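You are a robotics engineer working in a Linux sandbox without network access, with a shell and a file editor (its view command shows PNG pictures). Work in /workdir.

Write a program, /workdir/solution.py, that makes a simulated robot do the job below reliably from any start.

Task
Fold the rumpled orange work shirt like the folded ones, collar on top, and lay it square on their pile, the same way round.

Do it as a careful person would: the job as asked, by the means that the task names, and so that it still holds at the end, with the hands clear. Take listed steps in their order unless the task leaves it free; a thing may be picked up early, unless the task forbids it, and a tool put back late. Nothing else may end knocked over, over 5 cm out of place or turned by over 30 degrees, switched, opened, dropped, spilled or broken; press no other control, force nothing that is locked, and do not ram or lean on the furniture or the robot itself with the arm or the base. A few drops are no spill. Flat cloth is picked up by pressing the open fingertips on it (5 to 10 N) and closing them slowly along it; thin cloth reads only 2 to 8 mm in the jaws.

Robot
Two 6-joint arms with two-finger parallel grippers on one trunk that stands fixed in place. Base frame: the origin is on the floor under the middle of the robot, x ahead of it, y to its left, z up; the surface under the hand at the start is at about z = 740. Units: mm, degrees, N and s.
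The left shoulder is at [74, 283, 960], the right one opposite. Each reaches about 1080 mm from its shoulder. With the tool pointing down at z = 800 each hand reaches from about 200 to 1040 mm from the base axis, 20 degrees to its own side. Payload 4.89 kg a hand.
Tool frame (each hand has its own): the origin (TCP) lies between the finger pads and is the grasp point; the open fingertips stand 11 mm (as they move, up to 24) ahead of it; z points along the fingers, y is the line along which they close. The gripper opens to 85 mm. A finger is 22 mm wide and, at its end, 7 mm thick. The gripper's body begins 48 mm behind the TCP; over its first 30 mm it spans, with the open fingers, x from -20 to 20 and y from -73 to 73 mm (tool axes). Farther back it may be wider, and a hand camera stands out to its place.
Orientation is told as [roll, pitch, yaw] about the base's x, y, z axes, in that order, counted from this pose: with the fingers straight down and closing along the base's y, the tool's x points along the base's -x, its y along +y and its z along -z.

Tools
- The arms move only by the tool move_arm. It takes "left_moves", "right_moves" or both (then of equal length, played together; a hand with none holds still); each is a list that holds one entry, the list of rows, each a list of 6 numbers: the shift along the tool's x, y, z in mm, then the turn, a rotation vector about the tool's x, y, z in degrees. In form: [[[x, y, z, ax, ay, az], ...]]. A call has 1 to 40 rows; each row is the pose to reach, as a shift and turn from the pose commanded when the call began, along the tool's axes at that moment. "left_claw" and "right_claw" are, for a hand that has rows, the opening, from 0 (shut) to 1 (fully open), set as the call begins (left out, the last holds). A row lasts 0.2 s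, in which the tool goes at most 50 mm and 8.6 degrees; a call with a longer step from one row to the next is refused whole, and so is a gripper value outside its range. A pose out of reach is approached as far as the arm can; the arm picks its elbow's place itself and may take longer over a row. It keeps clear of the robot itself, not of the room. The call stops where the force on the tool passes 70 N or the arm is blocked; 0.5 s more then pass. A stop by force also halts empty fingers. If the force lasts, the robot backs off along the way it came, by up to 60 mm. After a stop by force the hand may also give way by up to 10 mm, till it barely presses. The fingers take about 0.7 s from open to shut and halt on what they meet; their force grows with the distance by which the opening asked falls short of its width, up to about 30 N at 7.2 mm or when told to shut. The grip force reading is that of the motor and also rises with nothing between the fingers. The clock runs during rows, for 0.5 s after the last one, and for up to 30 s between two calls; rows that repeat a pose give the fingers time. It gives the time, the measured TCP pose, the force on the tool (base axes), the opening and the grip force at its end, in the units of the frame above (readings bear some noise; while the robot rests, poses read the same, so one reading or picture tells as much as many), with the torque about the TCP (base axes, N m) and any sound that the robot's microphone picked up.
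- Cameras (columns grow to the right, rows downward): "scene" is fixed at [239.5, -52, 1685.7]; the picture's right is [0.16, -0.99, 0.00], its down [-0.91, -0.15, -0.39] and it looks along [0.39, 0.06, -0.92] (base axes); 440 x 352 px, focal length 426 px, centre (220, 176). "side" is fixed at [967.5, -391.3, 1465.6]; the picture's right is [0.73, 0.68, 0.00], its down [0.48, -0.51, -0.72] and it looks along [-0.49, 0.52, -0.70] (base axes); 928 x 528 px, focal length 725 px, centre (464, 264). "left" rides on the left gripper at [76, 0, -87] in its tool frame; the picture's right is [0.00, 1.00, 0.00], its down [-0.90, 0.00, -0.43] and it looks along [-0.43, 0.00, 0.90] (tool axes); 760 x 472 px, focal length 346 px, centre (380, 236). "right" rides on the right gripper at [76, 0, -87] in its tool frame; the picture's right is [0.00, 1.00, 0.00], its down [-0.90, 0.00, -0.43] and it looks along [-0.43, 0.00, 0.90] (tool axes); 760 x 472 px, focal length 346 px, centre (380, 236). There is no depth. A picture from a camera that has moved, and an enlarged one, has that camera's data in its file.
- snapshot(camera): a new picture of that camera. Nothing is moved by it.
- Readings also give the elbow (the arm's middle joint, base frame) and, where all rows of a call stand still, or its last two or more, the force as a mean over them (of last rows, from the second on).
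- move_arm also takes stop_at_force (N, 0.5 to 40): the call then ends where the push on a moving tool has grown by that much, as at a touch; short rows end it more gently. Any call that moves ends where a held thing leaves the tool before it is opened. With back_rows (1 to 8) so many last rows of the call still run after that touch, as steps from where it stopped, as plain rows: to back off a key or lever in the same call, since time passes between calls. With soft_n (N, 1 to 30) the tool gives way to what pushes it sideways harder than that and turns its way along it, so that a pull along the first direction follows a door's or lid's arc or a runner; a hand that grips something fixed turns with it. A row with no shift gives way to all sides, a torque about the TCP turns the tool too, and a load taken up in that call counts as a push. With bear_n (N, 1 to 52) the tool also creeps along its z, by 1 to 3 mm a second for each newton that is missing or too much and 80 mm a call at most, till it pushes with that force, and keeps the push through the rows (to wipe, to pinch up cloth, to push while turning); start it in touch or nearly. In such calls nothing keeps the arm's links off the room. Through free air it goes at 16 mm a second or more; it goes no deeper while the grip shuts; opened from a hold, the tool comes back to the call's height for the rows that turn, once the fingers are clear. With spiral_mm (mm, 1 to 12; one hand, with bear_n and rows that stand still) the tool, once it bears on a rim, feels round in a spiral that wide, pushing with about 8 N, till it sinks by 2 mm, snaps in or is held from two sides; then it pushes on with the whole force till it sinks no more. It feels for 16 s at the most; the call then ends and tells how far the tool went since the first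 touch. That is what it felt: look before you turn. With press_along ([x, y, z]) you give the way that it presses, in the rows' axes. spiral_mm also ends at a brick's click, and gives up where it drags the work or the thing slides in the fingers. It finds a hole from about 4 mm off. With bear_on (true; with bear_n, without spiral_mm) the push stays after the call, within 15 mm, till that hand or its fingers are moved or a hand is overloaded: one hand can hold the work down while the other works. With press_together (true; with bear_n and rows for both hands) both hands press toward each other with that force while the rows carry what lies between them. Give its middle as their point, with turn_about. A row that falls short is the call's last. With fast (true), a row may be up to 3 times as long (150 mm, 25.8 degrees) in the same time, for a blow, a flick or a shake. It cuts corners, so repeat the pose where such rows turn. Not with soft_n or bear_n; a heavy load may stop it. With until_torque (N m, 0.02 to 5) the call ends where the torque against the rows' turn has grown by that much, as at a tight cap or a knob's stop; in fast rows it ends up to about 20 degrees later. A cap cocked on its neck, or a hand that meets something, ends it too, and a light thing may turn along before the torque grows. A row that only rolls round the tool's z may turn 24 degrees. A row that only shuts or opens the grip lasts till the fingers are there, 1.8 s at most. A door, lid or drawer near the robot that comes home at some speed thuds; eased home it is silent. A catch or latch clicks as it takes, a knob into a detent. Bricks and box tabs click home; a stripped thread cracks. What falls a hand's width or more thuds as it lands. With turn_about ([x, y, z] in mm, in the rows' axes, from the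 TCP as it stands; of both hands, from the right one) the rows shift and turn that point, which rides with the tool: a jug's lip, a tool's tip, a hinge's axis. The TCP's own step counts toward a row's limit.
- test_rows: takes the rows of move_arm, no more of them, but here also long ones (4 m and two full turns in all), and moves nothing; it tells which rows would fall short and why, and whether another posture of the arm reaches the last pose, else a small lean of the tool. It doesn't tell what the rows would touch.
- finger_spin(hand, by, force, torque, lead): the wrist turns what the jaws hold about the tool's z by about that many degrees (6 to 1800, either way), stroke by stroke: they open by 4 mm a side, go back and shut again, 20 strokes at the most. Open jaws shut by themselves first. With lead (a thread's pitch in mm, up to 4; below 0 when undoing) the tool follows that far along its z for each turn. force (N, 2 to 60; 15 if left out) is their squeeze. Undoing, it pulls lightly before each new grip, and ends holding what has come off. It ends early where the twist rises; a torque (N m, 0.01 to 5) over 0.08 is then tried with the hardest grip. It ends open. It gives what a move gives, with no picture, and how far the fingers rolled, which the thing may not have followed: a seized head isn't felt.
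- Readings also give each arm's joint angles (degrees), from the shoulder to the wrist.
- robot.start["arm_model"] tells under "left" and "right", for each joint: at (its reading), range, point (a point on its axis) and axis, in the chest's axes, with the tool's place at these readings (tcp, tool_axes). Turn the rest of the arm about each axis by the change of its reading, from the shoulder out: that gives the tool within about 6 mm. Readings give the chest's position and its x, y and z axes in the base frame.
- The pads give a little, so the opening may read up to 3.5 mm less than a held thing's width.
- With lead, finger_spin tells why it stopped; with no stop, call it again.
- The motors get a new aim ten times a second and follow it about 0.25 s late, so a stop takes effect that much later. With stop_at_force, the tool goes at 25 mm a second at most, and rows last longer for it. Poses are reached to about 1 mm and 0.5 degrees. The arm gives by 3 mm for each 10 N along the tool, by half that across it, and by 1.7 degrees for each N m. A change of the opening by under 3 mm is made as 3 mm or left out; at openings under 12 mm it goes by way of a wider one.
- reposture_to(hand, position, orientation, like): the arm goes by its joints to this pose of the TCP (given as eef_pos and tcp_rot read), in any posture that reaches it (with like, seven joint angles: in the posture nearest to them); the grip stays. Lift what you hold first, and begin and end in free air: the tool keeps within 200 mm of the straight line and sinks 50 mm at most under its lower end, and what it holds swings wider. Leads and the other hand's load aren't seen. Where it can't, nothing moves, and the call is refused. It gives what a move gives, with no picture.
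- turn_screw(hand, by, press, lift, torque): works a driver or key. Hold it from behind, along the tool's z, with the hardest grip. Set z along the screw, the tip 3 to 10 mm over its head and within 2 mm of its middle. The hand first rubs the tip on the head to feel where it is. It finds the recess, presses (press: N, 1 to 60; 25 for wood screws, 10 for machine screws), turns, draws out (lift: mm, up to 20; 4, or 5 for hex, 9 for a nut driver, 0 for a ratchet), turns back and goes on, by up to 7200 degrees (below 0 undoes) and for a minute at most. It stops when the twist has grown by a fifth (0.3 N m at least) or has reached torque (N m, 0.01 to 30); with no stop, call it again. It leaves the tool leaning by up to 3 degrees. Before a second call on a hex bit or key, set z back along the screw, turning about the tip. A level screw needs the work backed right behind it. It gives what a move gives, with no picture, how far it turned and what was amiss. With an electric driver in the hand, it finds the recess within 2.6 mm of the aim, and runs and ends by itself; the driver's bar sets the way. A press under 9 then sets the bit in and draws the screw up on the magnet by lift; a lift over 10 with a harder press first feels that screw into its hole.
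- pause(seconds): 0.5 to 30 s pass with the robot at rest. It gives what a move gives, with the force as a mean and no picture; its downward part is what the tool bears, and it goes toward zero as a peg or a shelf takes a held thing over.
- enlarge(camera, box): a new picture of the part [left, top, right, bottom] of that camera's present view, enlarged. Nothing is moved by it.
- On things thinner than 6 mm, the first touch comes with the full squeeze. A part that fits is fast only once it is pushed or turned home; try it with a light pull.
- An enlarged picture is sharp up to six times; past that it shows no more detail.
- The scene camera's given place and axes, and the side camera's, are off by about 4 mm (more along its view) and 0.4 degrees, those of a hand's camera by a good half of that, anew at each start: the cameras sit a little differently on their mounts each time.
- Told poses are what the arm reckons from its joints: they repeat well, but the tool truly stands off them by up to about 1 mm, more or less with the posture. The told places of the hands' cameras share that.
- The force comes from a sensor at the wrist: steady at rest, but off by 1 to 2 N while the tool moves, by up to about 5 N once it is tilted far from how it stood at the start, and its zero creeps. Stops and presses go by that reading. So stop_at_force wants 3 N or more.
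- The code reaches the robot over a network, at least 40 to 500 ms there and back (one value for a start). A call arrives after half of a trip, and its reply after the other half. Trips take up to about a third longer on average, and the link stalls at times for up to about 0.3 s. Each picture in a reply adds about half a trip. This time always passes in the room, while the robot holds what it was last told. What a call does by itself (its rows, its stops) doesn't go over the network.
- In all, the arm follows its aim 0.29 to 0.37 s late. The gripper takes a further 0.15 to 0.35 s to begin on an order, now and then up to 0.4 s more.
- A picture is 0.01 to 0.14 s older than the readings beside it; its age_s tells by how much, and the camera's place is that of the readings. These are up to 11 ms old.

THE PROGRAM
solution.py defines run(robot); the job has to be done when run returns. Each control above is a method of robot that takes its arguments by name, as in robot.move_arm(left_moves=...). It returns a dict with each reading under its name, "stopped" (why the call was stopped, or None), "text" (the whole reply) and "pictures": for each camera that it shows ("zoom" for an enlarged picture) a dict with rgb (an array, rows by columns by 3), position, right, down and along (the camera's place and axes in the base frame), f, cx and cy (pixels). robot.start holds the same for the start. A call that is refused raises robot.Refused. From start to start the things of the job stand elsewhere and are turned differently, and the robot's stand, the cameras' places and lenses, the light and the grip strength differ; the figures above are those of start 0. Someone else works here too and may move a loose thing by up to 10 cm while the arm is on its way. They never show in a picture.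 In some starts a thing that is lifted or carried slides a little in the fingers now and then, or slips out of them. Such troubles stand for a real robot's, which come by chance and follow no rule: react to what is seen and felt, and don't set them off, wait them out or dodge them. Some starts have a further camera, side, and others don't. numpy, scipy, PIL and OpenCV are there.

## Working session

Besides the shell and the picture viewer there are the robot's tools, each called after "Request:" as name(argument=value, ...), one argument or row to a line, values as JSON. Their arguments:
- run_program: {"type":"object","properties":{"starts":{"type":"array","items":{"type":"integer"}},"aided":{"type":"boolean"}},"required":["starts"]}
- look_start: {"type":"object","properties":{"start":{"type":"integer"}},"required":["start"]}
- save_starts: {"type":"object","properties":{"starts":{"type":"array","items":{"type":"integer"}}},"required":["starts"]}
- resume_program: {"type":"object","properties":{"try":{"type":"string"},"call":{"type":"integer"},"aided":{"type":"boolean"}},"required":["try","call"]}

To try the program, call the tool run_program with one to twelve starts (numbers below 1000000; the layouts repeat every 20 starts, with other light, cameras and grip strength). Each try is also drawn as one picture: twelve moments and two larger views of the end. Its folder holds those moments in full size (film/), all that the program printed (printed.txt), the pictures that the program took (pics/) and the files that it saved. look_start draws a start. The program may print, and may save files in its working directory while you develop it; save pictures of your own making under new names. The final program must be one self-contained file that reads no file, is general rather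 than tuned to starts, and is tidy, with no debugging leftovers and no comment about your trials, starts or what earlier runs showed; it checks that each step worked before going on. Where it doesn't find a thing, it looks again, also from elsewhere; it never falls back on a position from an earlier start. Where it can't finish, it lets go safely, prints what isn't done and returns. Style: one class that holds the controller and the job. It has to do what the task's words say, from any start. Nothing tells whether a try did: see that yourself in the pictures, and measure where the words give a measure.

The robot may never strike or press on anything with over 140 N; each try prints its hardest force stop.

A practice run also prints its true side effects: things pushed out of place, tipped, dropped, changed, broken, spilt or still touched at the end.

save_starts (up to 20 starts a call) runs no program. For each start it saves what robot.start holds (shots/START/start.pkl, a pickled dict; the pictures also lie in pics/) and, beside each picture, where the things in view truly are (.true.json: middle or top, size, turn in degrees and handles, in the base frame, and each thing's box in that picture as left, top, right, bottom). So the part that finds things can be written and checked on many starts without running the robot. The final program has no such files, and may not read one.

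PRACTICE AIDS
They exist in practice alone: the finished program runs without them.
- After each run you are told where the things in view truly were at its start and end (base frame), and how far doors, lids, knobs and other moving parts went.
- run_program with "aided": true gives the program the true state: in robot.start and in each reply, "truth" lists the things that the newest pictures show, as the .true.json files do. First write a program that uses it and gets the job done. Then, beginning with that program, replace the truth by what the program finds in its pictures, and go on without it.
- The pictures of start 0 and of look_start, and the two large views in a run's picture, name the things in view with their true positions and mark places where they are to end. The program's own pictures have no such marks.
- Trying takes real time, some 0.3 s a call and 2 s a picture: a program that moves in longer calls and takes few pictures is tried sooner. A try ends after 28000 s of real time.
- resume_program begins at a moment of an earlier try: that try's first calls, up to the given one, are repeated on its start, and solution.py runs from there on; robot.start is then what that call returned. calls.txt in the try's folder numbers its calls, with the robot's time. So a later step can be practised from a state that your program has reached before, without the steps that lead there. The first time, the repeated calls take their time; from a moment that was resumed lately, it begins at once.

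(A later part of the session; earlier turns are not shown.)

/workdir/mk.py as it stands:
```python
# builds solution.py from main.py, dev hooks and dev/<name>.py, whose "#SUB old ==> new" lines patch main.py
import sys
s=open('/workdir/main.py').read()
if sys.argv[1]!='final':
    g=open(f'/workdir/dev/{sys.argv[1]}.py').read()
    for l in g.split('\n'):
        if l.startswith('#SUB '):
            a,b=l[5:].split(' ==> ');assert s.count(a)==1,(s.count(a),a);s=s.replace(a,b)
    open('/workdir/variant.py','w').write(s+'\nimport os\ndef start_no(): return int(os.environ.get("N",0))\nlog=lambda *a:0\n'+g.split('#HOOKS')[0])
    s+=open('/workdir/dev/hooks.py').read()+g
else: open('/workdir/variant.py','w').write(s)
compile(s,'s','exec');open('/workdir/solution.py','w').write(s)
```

```bash
cd /workdir && cat main.py
```

```text
"""Fold the rumpled work shirt and lay it on the pile of folded ones.

The shirt is handled three times, always with both hands:
1. It is lifted by the hem corners and swung out face up across the table, collar to the right.
2. It is lifted along one side fold and let down in a loop, which tucks both sides under.
3. The strip is lifted along its half fold and swung out over the pile, collar on top.

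A hand's state is [x, y, z, yaw, lean_x, lean_y]: the place of the shut fingertips, the turn about
the fingers, and the degrees by which they point toward +x and +y instead of straight down.
A plan is a picture redrawn as seen from above: a dict of arrays over GRID.
"""
import cv2
import numpy as np
from scipy.spatial.distance import cdist
from scipy.spatial.transform import Rotation

HANDS = ("left", "right")
SIDE = {"left": 1, "right": -1}
ARM_BASE = {"left": np.array([60.0, 420.0, 960.0]), "right": np.array([60.0, -420.0, 960.0])}
UPPER_ARM, FOREARM, WRIST_OFFSET, WRIST_LINK, HAND_LENGTH = 425, 392, 134, 100, 266
LONGEST_STRETCH = 795
TOOL_DOWN = np.diag([-1.0, 1.0, -1.0])
TIP = 23.5
ROW = 0.2

TABLE = 740.0
PILE_TOP = 779.0
HEM_WIDTH = 490.0
STRIPE_MARGIN = 8
# The way to the collar once the sides are folded; a little askew, for the left wrist's sake.
STRIP_ANGLE = -78
# Outline of a folded shirt: along it (toward the collar) and across it.
FOLDED = np.array([(-178, -139), (145, -139), (160, -85), (174, -72), (156, -35),
                   (156, 35), (174, 72), (160, 85), (145, 139), (-178, 139)], float)
# The grips on the half fold: how far from the strip's sides, their inward lean, and the angle by which they
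# sweep the sides back, so that the chest hangs rounded outward and takes no pleat.
INSET = {"left": 68, "right": 70}
SPLAY = {"left": 17, "right": 16}
SWEEP = {"left": 17, "right": 12}
TOE_IN = 7
# Row by row, the hands' way that swings the halved strip forward: along the pile, height over it.
SWING = [(-100, 410), (-10, 400), (-145, 390), (-205, 362), (-132, 365), (-3, 320), (-12, 415),
         (-3, 280), (-3, 148), (-42, 100)]

CELL = 2.0
GRID = np.stack(np.meshgrid(np.arange(60, 1260, CELL), np.arange(-900, 960, CELL), indexing="ij"), axis=-1)


def heading(degrees):
    return np.array([np.cos(np.radians(degrees)), np.sin(np.radians(degrees))])


def bearing(vector):
    return np.degrees(np.arctan2(vector[1], vector[0]))


def frame(degrees):
    return np.array([heading(degrees), heading(degrees + 90)])


def grow(mask, radius):
    """Widens a mask by radius (mm), or narrows it where that is negative."""
    if radius < 0:
        return ~grow(~mask, -radius)
    return cv2.distanceTransform((~mask).astype(np.uint8), cv2.DIST_L2, 5) <= radius / CELL


def read(layer, points):
    index = np.rint((points - GRID[0, 0]) / CELL).astype(int)
    return layer[np.clip(index[..., 0], 0, layer.shape[0] - 1), np.clip(index[..., 1], 0, layer.shape[1] - 1)]


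def outline(mask, tolerance):
    contours = cv2.findContours(mask.astype(np.uint8), cv2.RETR_EXTERNAL, cv2.CHAIN_APPROX_NONE)[0]
    if not contours:
        raise RuntimeError("the shirt is not in view")
    vertices = cv2.approxPolyDP(max(contours, key=len), tolerance / CELL, True)[:, 0]
    return GRID[vertices[:, 1], vertices[:, 0]]


def extent(points, places):
    """The lowest and the highest second coordinate of the points at each given first coordinate."""
    cuts = [points[np.abs(points[:, 0] - place) <= CELL, 1] for place in places]
    return np.array([(cut.min(), cut.max()) if len(cut) else (np.nan, np.nan) for cut in cuts]).T


def fit_line(x, y):
    """Slope and offset; NaN where most of y is missing."""
    known = ~np.isnan(y)
    return np.polyfit(x[known], y[known], 1) if known.mean() > 0.5 else (np.nan, np.nan)


class ShirtFolder:
    def __init__(self, robot):
        self.robot = robot
        self.reading = robot.start
        self.yaw = {hand: float(robot.start[hand + "_tcp_rot"][2]) for hand in HANDS}
        self.pile = self.pile_angle = self.pile_side = None
        self.table_edge = None
        self.spread_x = self.collar_y = self.shirt_place = None

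    # ---- Arm geometry

    @staticmethod
    def tool_axes(yaw, lean):
        tilt = Rotation.from_rotvec([lean[1], -lean[0], 0], degrees=True)
        return (tilt * Rotation.from_euler("z", yaw, degrees=True)).as_matrix() @ TOOL_DOWN

    def pose(self, hand):
        turn = Rotation.from_euler("xyz", self.reading[hand + "_tcp_rot"], degrees=True)
        return np.array(self.reading[hand + "_eef_pos"], float), turn.as_matrix() @ TOOL_DOWN

    def state(self, hand):
        tcp, axes = self.pose(hand)
        fingers = axes[:, 2]
        lean = heading(bearing(fingers)) * np.degrees(np.arccos(np.clip(-fingers[2], -1, 1)))
        yaw = bearing(-(self.tool_axes(0, lean) @ TOOL_DOWN).T @ axes[:, 0])
        yaw = self.yaw[hand] + (yaw - self.yaw[hand] + 180) % 360 - 180
        return np.r_[tcp + TIP * fingers, yaw, lean]

    @staticmethod
    def wrist(hand, tip, fingers):
        """For each direction of the fingers: the three wrist joints from the arm's base, and the arm's normal."""
        last = tip - HAND_LENGTH * fingers - ARM_BASE[hand]
        offset = WRIST_OFFSET * SIDE[hand]
        pan = np.arctan2(last[:, 1], last[:, 0]) + np.arcsin(np.clip(offset / np.hypot(*last[:, :2].T), -1, 1))
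        normal = np.c_[-np.sin(pan), np.cos(pan), 0 * pan]
        link = np.cross(fingers, normal)
        middle = last - WRIST_LINK * link / np.linalg.norm(link, axis=1, keepdims=True)
        return middle + offset * normal, middle, last, normal

    def stretch(self, hand, tip, leans):
        """For each lean: how far the upper arm and the forearm have to reach together."""
        leans = np.radians(np.atleast_2d(leans))
        tilt = np.linalg.norm(leans, axis=1, keepdims=True)
        fingers = np.c_[leans * np.sinc(tilt / np.pi), -np.cos(tilt)]
        return np.linalg.norm(self.wrist(hand, tip, fingers)[0], axis=1)

    def within_reach(self, hand, states):
        """The states with as much outward lean added as they need, eased in and out along the way."""
        states = np.array(states, float)
        outward = np.array([heading(bearing(state[:3] - ARM_BASE[hand])) for state in states])
        needed = []
        for state, way in zip(states, outward):
            stretch = self.stretch(hand, state[:3], state[4:] + np.arange(95)[:, None] * way)
            needed.append(np.argmax(stretch <= max(LONGEST_STRETCH, stretch.min() + 5)))
        index = np.arange(len(states))
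        states[:, 4:] += (needed - 7 * np.abs(index[:, None] - index)).max(axis=1)[:, None] * outward
        return states

    def arm_spheres(self, hand, tcp, axes):
        """Rows of [x, y, z, radius] that cover the arm."""
        first, middle, last, normal = (v[0] for v in self.wrist(hand, tcp + TIP * axes[:, 2], axes[None, :, 2]))
        span = np.linalg.norm(first)
        bend = np.arccos(np.clip((UPPER_ARM ** 2 + span ** 2 - FOREARM ** 2) / (2 * UPPER_ARM * span), -1, 1))
        elbow = Rotation.from_rotvec(-bend * normal).apply(first * UPPER_ARM / span)
        aside = -138 * SIDE[hand] * normal
        palm, camera, pads = tcp - ARM_BASE[hand] + np.array([[0, 0, -80], [76, 0, -87], [0, 0, 5]]) @ axes.T
        links = [(aside, elbow + aside, 58), (elbow + 1.2 * aside, elbow, 60), (elbow, first, 45),
                 (palm, camera, 20), (palm, pads, 25)]
        links += [(a + 22 * (a - b) / np.linalg.norm(a - b), b, 42)
                  for a, b in ((first, middle), (middle, last), (last, palm))]
        return np.vstack([np.c_[ARM_BASE[hand] + np.linspace(a, b, 12), [radius] * 12] for a, b, radius in links])

    def clearance(self, poses):
        left, right = (self.arm_spheres(hand, *poses.get(hand, self.pose(hand))) for hand in HANDS)
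        return (cdist(left[:, :3], right[:, :3]) - left[:, 3:] - right[:, 3]).min()

    def touch_state(self, hand, height, spot, yaw, tilt=0.0):
        """The state with both fingertips this high over spot: it leans only about their closing line."""
        along = heading(yaw)
        tilts = tilt + np.sign(along @ (spot - ARM_BASE[hand][:2])) * np.arange(46)
        stretch = self.stretch(hand, np.r_[spot, TABLE], tilts[:, None] * along)
        tilt = tilts[np.argmax(stretch <= max(LONGEST_STRETCH - 3, stretch.min() + 1))]
        to_pad_middle = 8 * np.clip(tilt / 10, -1, 1) * along
        return np.r_[spot + to_pad_middle, TABLE + height + 11 * abs(np.sin(np.radians(tilt))), yaw, tilt * along]

    def swept_state(self, hand, tip, lean, facing, sweep):
        """The state that holds cloth across the way facing, its outer side swept back by sweep."""
        state = self.within_reach(hand, [np.r_[tip, 0, lean]])[0]
        ahead = heading(facing) @ (self.tool_axes(0, state[4:]) @ TOOL_DOWN)[:2, :2]
        aside = np.arccos(min(np.sin(np.radians(sweep)) / np.linalg.norm(ahead), 1))
        state[3] = bearing(ahead) - SIDE[hand] * np.degrees(aside)
        return state

    def view_state(self, hand, target, yaw, distance):
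        """The state from which the hand's camera sees target beside the fingers."""
        outward = heading(bearing(target - ARM_BASE[hand][:2]))
        for tilt in range(45):
            tip = np.r_[target, TABLE] - self.tool_axes(yaw, tilt * outward) @ [55 - 0.19 * distance, 0, distance]
            if self.stretch(hand, tip, tilt * outward)[0] < LONGEST_STRETCH - 20:
                break
        return np.r_[tip, yaw, tilt * outward]

    # ---- Moving

    def send(self, rows, claw=None, **options):
        for hand, moves in rows.items():
            options[hand + "_moves"] = [moves]
            if claw is not None:
                options[hand + "_claw"] = float(claw)
        self.reading = self.robot.move_arm(**options)
        if self.reading["stopped"]:
            raise RuntimeError(self.reading["stopped"])

    def rest(self, hands, rows=1, claw=None, **options):
        self.send({hand: [[0.0] * 6] * rows for hand in hands}, claw, **options)

    def play(self, tracks, claw=None):
        """Moves each hand through its states, one a row."""
        poses = {}
        for hand, states in tracks.items():
            axes, poses[hand] = self.pose(hand)[1], []
            for state in self.within_reach(hand, states):
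                turn = Rotation.from_matrix(axes.T @ self.tool_axes(state[3], state[4:])).as_rotvec()
                turn /= max(1, np.linalg.norm(turn) / np.radians(20))
                axes = axes @ Rotation.from_rotvec(turn).as_matrix()
                poses[hand].append((state[:3] - TIP * axes[:, 2], axes))
        steps = [dict(zip(poses, step)) for step in zip(*poses.values())]
        if min(map(self.clearance, steps)) < min(10, self.clearance({}) - 2):
            raise RuntimeError("the arms would come too close to each other")
        for first in range(0, len(steps), 40):
            rows = {}
            for hand, track in poses.items():
                tcp, axes = self.pose(hand)
                rows[hand] = [np.r_[axes.T @ (place - tcp),
                                    Rotation.from_matrix(axes.T @ turn).as_rotvec(degrees=True)].tolist()
                              for place, turn in track[first:first + 40]]
            self.send(rows, claw, fast=True)
        self.yaw.update({hand: states[-1][3] for hand, states in tracks.items()})

    def carry(self, keys, claw=None):
        """Moves through keys, each a pair of the seconds that it takes and the state to reach by hand."""
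        times = np.cumsum([0] + [seconds for seconds, _ in keys])
        rows = np.arange(ROW, times[-1] + ROW / 2, ROW)
        ways = {hand: np.array([self.state(hand)] + [states[hand] for _, states in keys]) for hand in keys[0][1]}
        self.play({hand: np.array([np.interp(rows, times, column) for column in way.T]).T
                   for hand, way in ways.items()}, claw)

    def travel(self, *stations, speed=350, claw=None):
        """Moves through stations, each a state by hand, at an even speed."""
        keys, before = [], {hand: self.state(hand) for hand in HANDS}
        for station in stations:
            steps = np.array([np.subtract(station[hand], before[hand]) for hand in station])
            seconds = max(np.linalg.norm(steps[:, :3], axis=1).max() / speed,
                          np.linalg.norm(steps[:, 3:], axis=1).max() / 65)
            keys.append(((seconds // ROW + 1) * ROW, station))
            before = station
        self.carry(keys, claw)

    def shifted(self, x, y, z):
        return {hand: self.state(hand) + [x, y, z, 0, 0, 0] for hand in HANDS}

    # ---- Gripping

    def holding(self):
        return [hand for hand in HANDS if 0.5 < self.reading[hand + "_opening"] < 16]

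    def check_grips(self):
        if len(self.holding()) < 2:
            raise RuntimeError("the shirt slipped out of a hand")

    def squeeze(self, hand):
        """Jaws may halt early on a soft bundle; they are eased and shut again till they press."""
        for _ in range(5):
            opening = self.reading[hand + "_opening"]
            if opening < 0.5 or self.reading[hand + "_finger_force"] > 11:
                return
            self.rest([hand], claw=(opening + 5) / 85)
            self.rest([hand], claw=0)

    def pinch(self, grips, claw, least, height=2, force=5.5):
        """Gathers cloth at grips (spot, yaw and maybe tilt, by hand); anew where the jaws hold less than least."""
        for attempt in range(3):
            above, near, on = ({hand: self.touch_state(hand, height + gap, *grip) for hand, grip in grips.items()}
                               for gap in (50, 14, -0.5))
            self.travel(above, near, speed=250, claw=claw + 0.06 * attempt)
            self.travel(on, speed=30)
            downward = -sum(self.pose(hand)[1][2] for hand in grips)
            press = {"bear_n": force, "press_along": (downward / np.linalg.norm(downward)).tolist()}
            self.rest(grips, **press)
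            self.rest(grips, claw=0, **press)
            for hand in grips:
                self.squeeze(hand)
            if not set(grips) <= set(self.holding()):
                raise RuntimeError("a pinch caught no cloth")
            grips = {hand: grip for hand, grip in grips.items() if self.reading[hand + "_opening"] < least}
            if not grips or attempt == 2:
                return
            self.rest(grips, claw=claw, **press)

    def tauten(self, force, widest):
        """Parts the hands till the cloth between them pulls with force; gives half their distance at that pull."""
        left, right = self.state("left"), self.state("right")
        span = np.linalg.norm((left - right)[:2])
        way = (left - right)[:2] / span
        extra, extras, pulls = -24, [], []
        while True:
            apart = np.r_[way * extra / 2, 0, 0, 0, 0]
            self.play({"left": [left + apart] * 3, "right": [right - apart] * 3})
            self.check_grips()
< truncated lines 303-477 >
...       gap = np.interp(across + aside, places, top) - smooth
            fits.append((np.std(gap - np.polyval(np.polyfit(across, gap, 1), across)), aside))
        return min(fits)[::-1]

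    def find_side_fold(self, plan):
        """The spots at hem and shoulder on the far side fold; None unless the shirt is spread out face up."""
        origin, angle, local = self.body_axis(self.shirt_mask(plan), 70, 300)
        aside, misfit = self.find_collar(local)
        places = np.array([126, 129 + aside])
        (hem, _), (_, shoulder) = extent(local[:, ::-1], places)
        stripe_area = len(self.find_stripes(plan)) * CELL ** 2
        width = np.ptp(extent(local, [100, 200, 300]), axis=0).min()
        if abs(angle + 90) < 20 and width > 390 and shoulder - hem > 570 and misfit < 6 and stripe_area > 10000:
            return origin + np.c_[[hem + 19, shoulder - 20], places] @ frame(angle)
        return None

    def find_chest(self, plan):
        """The middle of the chest; None unless the shirt lies face up with both sides folded under."""
        origin, angle, local = self.body_axis(self.shirt_mask(plan), 60, 600)
        widths = np.ptp(extent(local, np.arange(80, 600, 20)), axis=0)
        even = 235 < np.median(widths) and widths.max() < 320 and abs(self.find_collar(local)[0]) < 30
        if even and abs(angle - STRIP_ANGLE) < 15 and len(self.find_stripes(plan)) * CELL ** 2 > 6000:
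            return origin + 440 * heading(angle)
        return None

    def find_half_fold(self, plan):
        """The middle of the half fold (just below the stripes), the way to the collar and the strip's width there."""
        points, stripes = GRID[self.shirt_mask(plan)], self.find_stripes(plan)
        centre, angle = np.median(stripes, axis=0), STRIP_ANGLE
        for _ in range(2):
            lower, _, skew = self.stripe_edges((stripes - centre) @ frame(angle).T)
            places = np.arange(-10, 261, 10)
            sides = extent((points - centre) @ frame(angle).T, lower - 10 + places)
            slope, aside = fit_line(places, sides.mean(axis=0))
            centre = centre + np.array([lower - 10, aside]) @ frame(angle)
            angle += (skew + np.degrees(np.arctan(slope))) / 2
        width = np.ptp(sides[:, :2].mean(axis=1))
        if not 230 < width < 320:
            raise RuntimeError("the shirt is no longer where it was")
        return centre, angle, width

    # ---- The job

    def survey(self):
        """Finds the table's edge and the pile, picks the place to work at, and gives a plan of the table."""
        pictures = [self.robot.start["pictures"][hand] for hand in HANDS]
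        for left, right in (((740, 60), (420, -400)), ((520, 300), (750, -450)), ((850, 350), (600, -150))):
            self.travel({"left": self.view_state("left", left, 0, 560),
                         "right": self.view_state("right", right, 0, 600)}, claw=0.5)
            pictures += [self.photo(hand) for hand in HANDS]
            if self.table_edge is None:
                self.find_table_edge(self.plan(pictures[-1], TABLE))
            plan = self.merge([self.plan(picture, PILE_TOP) for picture in pictures])
            score, self.pile, self.pile_angle = self.match_folded(plan, (640, -200), range(-180, 180, 6), 500, 8)
            if score > 0.62 and self.locate_pile():
                self.pile_side = (self.pile + FOLDED @ frame(self.pile_angle))[:, 1].max()
                self.spread_x, self.collar_y = np.clip(self.table_edge + 290, 590, 690), max(self.pile_side + 10, -165)
                self.shirt_place = np.array([self.spread_x, self.pile_side + 330])
                plan = self.plan(pictures[-2], TABLE + 2)
                return plan if plan["orange"].any() and self.find_hem(plan) else self.overview()
        raise RuntimeError("the pile was not found")

    def locate_pile(self):
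        """Measures the pile from straight above; tells whether it was seen clearly."""
        for distance in (520, 600):
            self.travel({"right": self.view_state("right", self.pile, 0, distance)})
            plan = self.look("right", PILE_TOP - 4)
            _, centre, angle = self.match_folded(plan, self.pile, self.pile_angle + np.arange(-40, 41, 4), 160, 8)
            score, self.pile, self.pile_angle = self.match_folded(plan, centre, angle + np.arange(-4, 4.1, 0.5), 20, 2)
            if score > 0.72:
                return True
        return False

    def spread(self, plan):
        """Lays the shirt out by its hem; where that doesn't show, by its other end, to bring the hem out."""
        hem = self.find_hem(plan)
        if hem:
            self.spread_by_hem(*hem)
            return
        grips = self.find_loose_grips(plan)
        self.travel({hand: self.touch_state(hand, 180, *grip) for hand, grip in grips.items()})
        self.pinch(grips, claw=0.55, least=2.7, height=6)
        self.travel(self.shifted(0, 30, 300))
        self.lay_out(self.tauten(2.5, 450) if len(grips) == 2 else 130)

    def spread_by_hem(self, corners, facing, face_up):
        turn = bearing((corners["left"] - corners["right"]) @ frame(90).T)
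        self.travel({hand: self.view_state(hand, corners[hand], turn, 170) for hand in HANDS})
        grips = {}
        for hand in HANDS:
            side = -SIDE[hand] if face_up else SIDE[hand]
            corner, facing_there = self.find_corner(self.look(hand, TABLE + 2), corners[hand], facing, side)
            grips[hand] = (corner - np.array([16, 25 * side]) @ frame(facing_there), turn + facing_there - facing)
        self.pinch(grips, claw=0.58, least=2.7)
        twist = 0 if face_up else 50
        lifted = self.shifted(*-60 * heading(facing), 150)
        self.travel(self.shifted(*-10 * heading(facing), 50),
                    {hand: np.r_[lifted[hand][:3], turn - twist * SIDE[hand], 0, 0] for hand in HANDS}, speed=200)
        self.lay_out(self.tauten(2.5, 470), twist)

    def lay_out(self, half, twist=0):
        """Hangs up what the hands hold, half to each side of their middle, and trails it out toward the left."""
        def bar(y, height, left_lean, right_lean, turn=-90, raised=12):
            x = self.spread_x + 0.5 * min(turn + 90, 60) - max(220 - half, 0) * np.clip(y / 650, 0, 1)
            left, right = np.array([x, y]) + np.outer([half, -half], heading(turn + 90))
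            outward = heading(bearing(left - ARM_BASE["left"][:2]))
            return {"left": np.r_[left, TABLE + height + raised, turn - twist, left_lean * outward],
                    "right": np.r_[right[0], min(right[1], 555), TABLE + height, turn + twist, 0, right_lean]}

        collar = self.collar_y
        self.shirt_place = np.array([self.spread_x, collar + 355])
        front = max(collar + 90, -10 - 1.5 * (690 - self.spread_x))
        turn = bearing((self.state("left") - self.state("right"))[:2] @ frame(90).T)
        self.travel(bar(100, 400, 10, 10, (turn - 30) / 2), bar(150, 480, 25, 25, -30))
        if half > 195:
            self.carry([(1.6, bar(front + 350, 740, 60, 55, -85)), (0.8, bar(front + 370, 735, 70, 55))])
            self.check_grips()
            keys = [(0.8, bar(front, 720, 75, 55)), (0.2, bar(front, 725, 75, 55)),
                    (0.2, bar(front + 50, 690, 72, 55)), (0.2, bar(front + 80, 597, 66, 55)),
                    (0.2, bar(front + 100, 502, 60, 55)), (0.4, bar(front + 220, 330, 48, 50))]
        else:
            keys = [(2.4, bar(collar + 60, 740, 60, 25, -70)), (1.0, bar(collar + 70, 600, 50, 25, -80)),
                    (1.4, bar(collar + 300, 330, 25, 42))]
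        self.carry(keys + [(1.4, bar(collar + 600, 60, 25, 42, raised=0)),
                           (0.6, bar(collar + 680, 18, 20, 40, raised=-6))])
        self.rest(HANDS, claw=0.3)
        self.travel(self.shifted(0, 5, 60), {"left": [self.spread_x + 100, collar + 660, 1050, -90, 20, 0],
                                             "right": [self.spread_x - 150, collar + 330, 920, -45, 0, 30]})

    def fold_sides(self, hem, shoulder):
        """Lifts the shirt along the far side fold and lets it down in a loop that tucks both sides under."""
        def line(out, height, half):
            return {hand: np.r_[self.shirt_place + np.array([-SIDE[hand] * half, 130 + out]) @ frame(STRIP_ANGLE),
                                TABLE + height, STRIP_ANGLE, 0, 0] for hand in HANDS}

        yaw = bearing(shoulder - hem)
        self.pinch({"left": (hem, yaw), "right": (shoulder, yaw)}, claw=0.62, least=2.7)
        self.shirt_place = np.array([max(self.table_edge + 290, 655), max(self.pile_side + 385, 135)])
        self.carry([(0.4, self.shifted(-15, 0, 70)), (1.6, line(85, 490, np.linalg.norm(shoulder - hem) / 2))])
        half = self.tauten(3.5, 650)
        self.carry([(0.4, line(65, 467, half)), (0.8, line(-55, 367, half)), (1.4, line(-291, 183, half)),
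                    (0.6, line(-387, 171, half)), (0.2, line(-382, 166, half)), (1.4, line(-181, 52, half)),
                    (1.2, line(-30, 35, half)), (0.2, line(-5, 24, half)), (0.4, line(0, 14, half - 12))])
        self.rest(HANDS, claw=0.3)
        self.travel(self.shifted(25, 5, 5), self.shifted(30, 6, 70))

    def stack(self, chest):
        """Lifts the strip at its half fold and swings both halves out over the pile."""
        def fold(place, z, turn, lean=0, sweep=1.0):
            along, across = frame(turn)
            cramped = np.clip((360 - place[0]) / 100, 0, 1)
            states = {}
            for hand in HANDS:
                spot = place + (held[hand] + 1 + 5 * SIDE[hand]) * across
                tilt = lean * lean_way if lean and hand == "left" else -SIDE[hand] * SPLAY[hand] * across
                states[hand] = self.swept_state(hand, np.r_[spot, z], tilt - 34 * cramped * along, turn,
                                                sweep * SWEEP[hand])
            return states

        def over(along, height, lean=0, sweep=1.0):
            return fold(self.pile + along * heading(self.pile_angle), PILE_TOP + height, self.pile_angle, lean, sweep)

        self.travel({"left": self.shifted(0, 80, 0)["left"], "right": self.view_state("right", chest, STRIP_ANGLE, 520)})
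        centre, angle, width = self.find_half_fold(self.look("right", TABLE + 10))
        if not self.locate_pile():
            raise RuntimeError("the pile was not found again")
        spots = {hand: centre + SIDE[hand] * (width / 2 - INSET[hand]) * heading(angle + 90) for hand in HANDS}
        lowest_yaw = bearing(spots["left"] - ARM_BASE["left"][:2]) - 156
        grips = {hand: (spots[hand], max(angle - (90 + TOE_IN) * SIDE[hand], lowest_yaw), SPLAY[hand])
                 for hand in HANDS}
        above = {hand: self.touch_state(hand, 100, *grips[hand]) for hand in HANDS}
        self.travel({"left": above["left"] + [0, 60, 160, 30, 0, 0],
                     "right": above["right"] + [0, -200, 160, -30, 0, 0]}, above)
        self.pinch(grips, claw=0.72, least=4.15, height=4, force=9.5)
        held = {hand: (self.state(hand)[:2] - centre) @ heading(angle + 90) for hand in HANDS}
        self.carry([(0.6, fold(centre, 870, angle)), (1.4, fold(centre - [40, 30], 1165, angle)),
                    (1.2, fold((centre + self.pile) / 2 + [-20, 100], 1200, -30)), (1.6, over(-130, 410))])
        self.follow_pile()
        lean_way = heading(min(bearing(self.pile - ARM_BASE["left"][:2]), self.pile_angle - 55))
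        leans = np.arange(15, 73)
        for front in range(50, -91, -5):
            stretch = self.stretch("left", over(front, 380)["left"][:3], leans[:, None] * lean_way)
            if stretch.min() < LONGEST_STRETCH + 12:
                break
        lean = leans[np.argmax(stretch <= max(LONGEST_STRETCH, stretch.min()))]
        swing = [over(front + along, height, lean) for along, height in SWING]
        self.travel(swing[0], speed=120)
        self.rest(HANDS, rows=6)
        self.check_grips()
        self.carry([(ROW, states) for states in swing[1:]]
                   + [(ROW, over(front - 82, 62, 0.9 * lean, 0.8)), (0.8, over(-153, 28, lean / 2, 0))])
        self.rest(HANDS, claw=0.25)
        back = {hand: self.state(hand) - np.r_[70 * self.pose(hand)[1][:, 2], 0, 0, 0] for hand in HANDS}
        self.travel(back, {"left": [480, 50, 1000, -70, 0, 0], "right": back["right"] + [100, 0, 150, -30, 0, 0]},
                    {"left": [520, 250, 1000, -45, 0, 0],
                     "right": self.view_state("right", self.pile, self.pile_angle, 560)})

    def follow_pile(self):
        """Looks past the hanging strip at the pile's far part, in case it has been moved meanwhile."""
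        plan = self.look("right", PILE_TOP - 4)
        in_view = (GRID - self.state("right")[:2]) @ heading(self.pile_angle) > 130
        plan = {layer: plan[layer] & in_view for layer in ("seen", "orange")}
        _, centre, angle = self.match_folded(plan, self.pile, self.pile_angle + np.arange(-20, 21, 2), 120, 4)
        if np.linalg.norm(centre - self.pile) > 25:
            self.pile, self.pile_angle = centre, angle

    def inspect(self):
        """What is amiss with the shirt on the pile, or None."""
        self.look("right", PILE_TOP + 12)
        return None

    def put_down(self):
        """Lays whatever still hangs in the hands on the table, and lets go."""
        if any(self.state(hand)[2] > TABLE + 50 for hand in self.holding()):
            try:
                self.travel(self.shifted(0, 0, max(1100 - self.state("left")[2], 0)))
                self.lay_out(130)
                return
            except (RuntimeError, self.robot.Refused):
                if self.holding():
                    self.travel(self.shifted(0, 0, PILE_TOP + 100 - min(self.state(hand)[2] for hand in HANDS)))
        self.rest(HANDS, claw=0.5)
        self.travel(self.shifted(0, 0, max(900 - min(self.state(hand)[2] for hand in HANDS), 0)))

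    def work(self):
        """Takes the step that the shirt's look calls for till it is on the pile; gives what is undone, or None."""
        plan = self.survey()
        for _ in range(12):
            try:
                chest, side_fold = self.find_chest(plan), self.find_side_fold(plan)
                if chest is not None:
                    self.stack(chest)
                    return self.inspect()
                if side_fold is not None:
                    self.fold_sides(*side_fold)
                else:
                    self.spread(plan)
            except (RuntimeError, self.robot.Refused) as mishap:
                print(f"Laying the shirt down to look again: {mishap}")
                self.put_down()
            plan = self.overview()
        return "the shirt lies on the table, not folded"


def run(robot):
    try:
        undone = ShirtFolder(robot).work()
    except (RuntimeError, robot.Refused) as mishap:
        undone = f"the shirt is not folded on the pile: {mishap}"
    print(f"Not done: {undone}" if undone else "The shirt lies folded on the pile.")
```

```bash
cd /workdir && cat mk.sh dev/g6.py dev/g0.py dev/hooks.py; ls
```

```text
#!/bin/bash
cd /workdir; python3 mk.py $1; date

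#HOOKS
class X(Hooks):
    def put_down(s): raise RuntimeError('stop')
ShirtFolder=X



import os,time,pickle,builtins
def log(*a):
    with open("log.txt","a") as f: builtins.print(*a,file=f)
def start_no(): return int(os.getcwd().split('start')[-1]) if 'start' in os.getcwd() else 0
Base=ShirtFolder
class Hooks(Base):
    n=0;tag='survey'
    def note(s,tag):
        l=s.reading
        log(f"[{tag}] t={l['time_s']}",*(f"| {s.state(h)[:3].round().astype(int).tolist()} o={l[h+'_opening']} g={l[h+'_finger_force']:.0f}".replace(', ',',') for h in HANDS))
    def photo(s,hand):
        p=super().photo(hand);s.n+=1
        pickle.dump(dict(p,me={k:v for k,v in vars(s).items() if k not in('robot','reading')},states={h:s.state(h) for h in HANDS}),open(f"p{s.n:02d}_{s.tag}_{hand}.pkl",'wb'));return p
    def locate_pile(s):
        s.tag='pile';r=super().locate_pile();log('   pile',r,s.pile.round(),s.pile_angle,s.table_edge);return r
    def spread_by_hem(s,*a): s.tag='hem';log('   hem',*a);return super().spread_by_hem(*a)
    def overview(s): s.tag='strip' if s.tag=='fold' else 'flat';return super().overview()
    def fold_sides(s,*a): s.tag='fold';return super().fold_sides(*a)
    def stack(s,*a): s.tag='chest';return super().stack(*a)
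    def follow_pile(s):
        s.tag='over';s.pull0=s.pull();s.note('over');p=s.pile;super().follow_pile()
        if p is not s.pile: log('  ! pile moved',s.pile-p)
    def inspect(s): s.tag='end';return super().inspect()
    def pull(s):
        w=(s.state('left')-s.state('right'))[:2];return round(np.array(s.reading['right_wrist_force'])[:2]@w/np.linalg.norm(w),1)
    def find_loose_grips(s,p): r=super().find_loose_grips(p);log('  ! loose',[(g[0].tolist(),round(g[1])) for g in r.values()]);return r
    def find_half_fold(s,p): r=super().find_half_fold(p);log('   w',round(r[2]));return r
    def rest(s,hands,rows=1,claw=None,**o):
        if claw and o: s.note('thin')
        elif claw and claw<.2: s.note('weak')
        super().rest(hands,rows,claw,**o)
        if rows==6: log('  ! pull',s.pull0,s.pull(),'lean',s.state('left')[4:].round())
    def pinch(s,*a,**k): super().pinch(*a,**k);s.note('pinch')
    def tauten(s,*a): r=super().tauten(*a);log('   half',round(r));return r
ShirtFolder=Hooks
all.py
chain.py
crop.py
dev
dry.py
ed.py
last.sh
lay.pkl
lay.py
lg.py
m.png
m2.png
main.py
mk.py
mk.sh
mont.py
ms.py
o3.txt
old
opt.py
opt3.py
p.txt
pics
pv.py
runs
rv.py
sheet.py
shots
solution.py
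start0
t1.py
t10.py
t11.py
t2.py
t3.py
t4.py
t5.py
t6.py
t7.py
t8.py
t8b.py
t9.py
top.py
two.py
variant.py
```

```bash
cd /workdir && sed -n 300,480p main.py
```

```text
            self.play({"left": [left + apart] * 3, "right": [right - apart] * 3})
            self.check_grips()
            forces = np.subtract(self.reading["right_wrist_force"], self.reading["left_wrist_force"])
            extras.append(extra)
            pulls.append(forces[:2] @ way / 2)
            if pulls[-1] >= pulls[0] + force:
                return (span + np.interp(pulls[0] + force, pulls[-2:], extras[-2:])) / 2
            if span + extra >= widest:
                return (span + extra) / 2
            extra += 26 if pulls[-1] < pulls[0] + 0.7 else 12

    # ---- Seeing

    def plan(self, picture, z):
        """Redraws a hand camera's picture on the level z, leaving out what the fingers may hide."""
        ray = np.dstack([GRID, np.full(GRID.shape[:2], z)]) - picture["position"]
        depth = np.maximum(ray @ picture["along"], 1)
        across, down = ray @ picture["right"] / depth, ray @ picture["down"] / depth
        column = (picture["cx"] + picture["f"] * across - 0.5).astype(np.float32)
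        row = (picture["cy"] + picture["f"] * down - 0.5).astype(np.float32)
        rows, columns = picture["rgb"].shape[:2]
        seen = (column >= 0) & (column <= columns - 1) & (row >= 0) & (row <= rows - 1)
        seen &= down < 0.07 + 0.5 * np.maximum(np.abs(across) - 0.42, 0)
        red, green, blue = cv2.split(cv2.remap(picture["rgb"].astype(np.float32), column, row, cv2.INTER_LINEAR))
        warmth = (red - blue) / (red + green + blue + 20)
        orange = (warmth > 0.16) & (red - green > 0.42 * (red - blue))
        overexposed = (warmth > 0.11) & (red > 240) & (GRID[..., 0] > (self.table_edge or 0))
        return {"seen": seen, "orange": grow(grow(seen & (orange | overexposed), -2), 2), "warmth": warmth}

    @staticmethod
    def merge(plans):
        return {layer: np.any([plan[layer] for plan in plans], axis=0) for layer in ("seen", "orange")}

    def look(self, hand, z):
        return self.plan(self.photo(hand), z)

    def photo(self, hand):
        return self.robot.snapshot(camera=hand)["pictures"][hand]

    def overview(self):
        """The plan of the place where the shirt was laid; each camera takes one half."""
        self.travel({hand: self.view_state(hand, self.shirt_place + [0, 185 * SIDE[hand]], -90, 530) for hand in HANDS})
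        return self.merge([self.look(hand, TABLE + 4) for hand in HANDS])

    def find_table_edge(self, plan):
        """The near edge is where the floor's colour last gives way to the table's cooler one."""
        bare = plan["seen"] & ~grow(plan["orange"], 70) & (np.abs(GRID[..., 1]) < 560)
        rows = np.flatnonzero(bare.sum(axis=1) > 20)
        x = GRID[rows, 0, 0]
        tint = np.array([np.percentile(plan["warmth"][row][bare[row]], 35) for row in rows])
        cools = tint[:-6] - tint[6:] > 0.025
        self.table_edge = x[:-6][cools & (x[:-6] < 520)].max(initial=x[0])

    @staticmethod
    def match_folded(plan, centre, angles, span, step):
        """Score, centre and angle of the best match with a folded shirt's colours within span of centre."""
        def lattice(*halves):
            ticks = [step * np.arange(-(half // step), half // step + 1) for half in halves]
            return np.stack(np.meshgrid(*ticks, indexing="ij"), axis=-1)

        local, window = lattice(210, 170), lattice(210 + span, 170 + span)
        shape = np.zeros(local.shape[:2], np.uint8)
        cv2.fillPoly(shape, [np.rint((FOLDED - local[0, 0])[:, ::-1] / step).astype(np.int32)], 1)
        stripes = (local[..., 0] <= -132) | (np.abs(local[..., 0] + 70) <= 22)
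        pattern = (np.where((shape > 0) & ~stripes, 1, -1) / shape.size).astype(np.float32)
        signs = (2 * plan["orange"] - plan["seen"]).astype(np.float32)
        best = (-np.inf,)
        for angle in angles:
            scores = cv2.matchTemplate(read(signs, centre + window @ frame(angle)), pattern, cv2.TM_CCORR)
            scores = cv2.GaussianBlur(scores, (0, 0), 5 / step)
            if scores.max() > best[0]:
                shift = window[np.unravel_index(scores.argmax(), scores.shape)] - local[0, 0]
                best = (scores.max(), centre + shift @ frame(angle), float(angle))
        return best

    def shirt_mask(self, plan):
        """The largest orange thing beside the pile, with its stripes."""
        local = np.abs((GRID - self.pile) @ frame(self.pile_angle).T)
        orange = plan["orange"] & ~((local[..., 0] < 215) & (local[..., 1] < 160))
        whole = grow(grow(orange, 32), -32) | orange
        _, labels, stats, _ = cv2.connectedComponentsWithStats(whole.astype(np.uint8))
        if not whole.any():
            raise RuntimeError("the shirt is not in view")
        return labels == 1 + stats[1:, cv2.CC_STAT_AREA].argmax()

    def find_stripes(self, plan):
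        """The points that lie at least STRIPE_MARGIN inside the shirt's stripes."""
        return GRID[grow(self.shirt_mask(plan) & plan["seen"] & ~plan["orange"], -STRIPE_MARGIN)]

    @staticmethod
    def stripe_edges(local):
        """Where along the shirt the pair of stripes begins and ends, and by how much it is turned."""
        places = np.arange(-90, 91, 10)
        pair = local[np.abs(local[:, 0] - np.median(local[:, 0])) < 130]
        slopes, (lower, upper) = np.transpose([fit_line(places, edge) for edge in extent(pair[:, ::-1], places)])
        return lower - STRIPE_MARGIN, upper + STRIPE_MARGIN, -np.degrees(np.arctan(slopes.mean()))

    def can_pinch(self, hand, spot, yaw):
        state = self.touch_state(hand, 2, spot, yaw)
        return spot[0] > self.table_edge and self.stretch(hand, state[:3], state[4:])[0] < LONGEST_STRETCH + 15

    def find_hem(self, plan):
        """The hem's corners by the hand that is to take them, the way it faces, and whether the stripes are up."""
        shirt = self.shirt_mask(plan)
        orange = shirt & plan["orange"]
        vertices = outline(shirt, 8)
        best, best_score = None, 0.75
        for left, right in vertices[np.argwhere(np.abs(cdist(vertices, vertices) - HEM_WIDTH + 20) < 60)]:
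            facing = bearing((left - right) @ frame(90).T)
            out, side = frame(facing)
            line = np.linspace(right + 20 * side, left - 20 * side, 40)
            flanks = np.linspace(20, 120, 10)[:, None] * out
            inside = np.r_[line - 30 * out, left - 25 * side - flanks, right + 25 * side - flanks]
            outside = np.r_[line + 50 * out, left + 25 * side - flanks, right - 25 * side - flanks]
            score = read(orange, inside).mean() - read(shirt, outside).mean()
            score -= read(~plan["seen"], line + 15 * out).mean() + abs(np.linalg.norm(left - right) - HEM_WIDTH) / 600
            face_up = max(read(shirt & ~orange, line - depth * out).mean() for depth in range(300, 400, 10)) > 0.4
            corners = dict(zip(HANDS, (right, left) if face_up else (left, right)))
            uncrossed = corners["left"][1] > corners["right"][1] - 170
            if score > best_score and uncrossed and all(self.can_pinch(h, corners[h], facing) for h in HANDS):
                best, best_score = (corners, facing, face_up), score
        return best

    def find_corner(self, plan, corner, facing, side):
        """From close by: a hem corner (side 1 is left of the way the hem faces), and the way it faces there."""
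        points = GRID[self.shirt_mask(plan) & plan["orange"]]
        for _ in range(2):
            axes = frame(facing) * [[1], [side]]
            local = (points - corner) @ axes.T
            local = local[np.abs(local).max(axis=1) < 110]
            if len(local) < 200:
                raise RuntimeError("a hem corner is no longer where it was")
            tip = local[local.sum(axis=1).argmax()]
            places = tip[1] - np.arange(10, 70, 4)
            slope, offset = fit_line(places, extent(local[:, ::-1], places)[1])
            seam = np.median(extent(local, tip[0] - np.arange(8, 30, 4))[1])
            corner = corner + np.array([slope * seam + offset, seam]) @ axes
            facing -= side * np.degrees(np.arctan(slope))
            if np.isnan(corner).any() or tip.max() > 100 or not read(plan["seen"], corner + np.array([8, 8]) @ axes):
                raise RuntimeError("a hem corner is no longer where it was")
        return corner, facing

    def find_loose_grips(self, plan):
        """On a shirt whose hem doesn't show: two spots wide apart at its right end, else just one."""
        spots = outline(grow(self.shirt_mask(plan) & (GRID[..., 0] > self.table_edge + 15), -22), 1)
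        grips, best_score = {"left": (spots[spots[:, 1].argmax()], -90)}, -np.inf
        usable = {hand: [spot for spot in spots if self.can_pinch(hand, spot, -60)] for hand in HANDS}
        for left in usable["left"]:
            for right in usable["right"]:
                turn = bearing(left - right) - 90
                score = 0.55 * (left[0] - right[0]) - left[1] - right[1]
                if score > best_score and 230 < np.linalg.norm(left - right) < 470 and -105 < turn < 20:
                    grips, best_score = {"left": (left, turn), "right": (right, turn)}, score
        return grips

    @staticmethod
    def body_axis(mask, first, last):
        """The middle of the hem, the way to the collar (from the sides between first and last) and the mask there."""
        points, angle = GRID[mask], -90
        for _ in range(3):
            local = points @ frame(angle).T
            hem = np.percentile(local[:, 0], 1) - 6
            places = hem + np.linspace(first, last, 30)
            slope, offset = fit_line(places, extent(local, places).mean(axis=0))
            origin = np.array([hem, slope * hem + offset]) @ frame(angle)
            angle += np.degrees(np.arctan(slope))
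        return origin, angle, (points - origin) @ frame(angle).T

    @staticmethod
    def find_collar(local):
        """How far aside the collar lies, and by how much its outline differs from a smooth one."""
        places, across = np.arange(-200, 201, CELL), np.arange(-112, 113, CELL)
        top = np.nan_to_num(extent(local[:, ::-1], places)[1])
        smooth = np.interp(across, FOLDED[1:-1, 1], FOLDED[1:-1, 0])
        fits = []
        for aside in np.arange(-80, 81, CELL):
            gap = np.interp(across + aside, places, top) - smooth
            fits.append((np.std(gap - np.polyval(np.polyfit(across, gap, 1), across)), aside))
        return min(fits)[::-1]

    def find_side_fold(self, plan):
```

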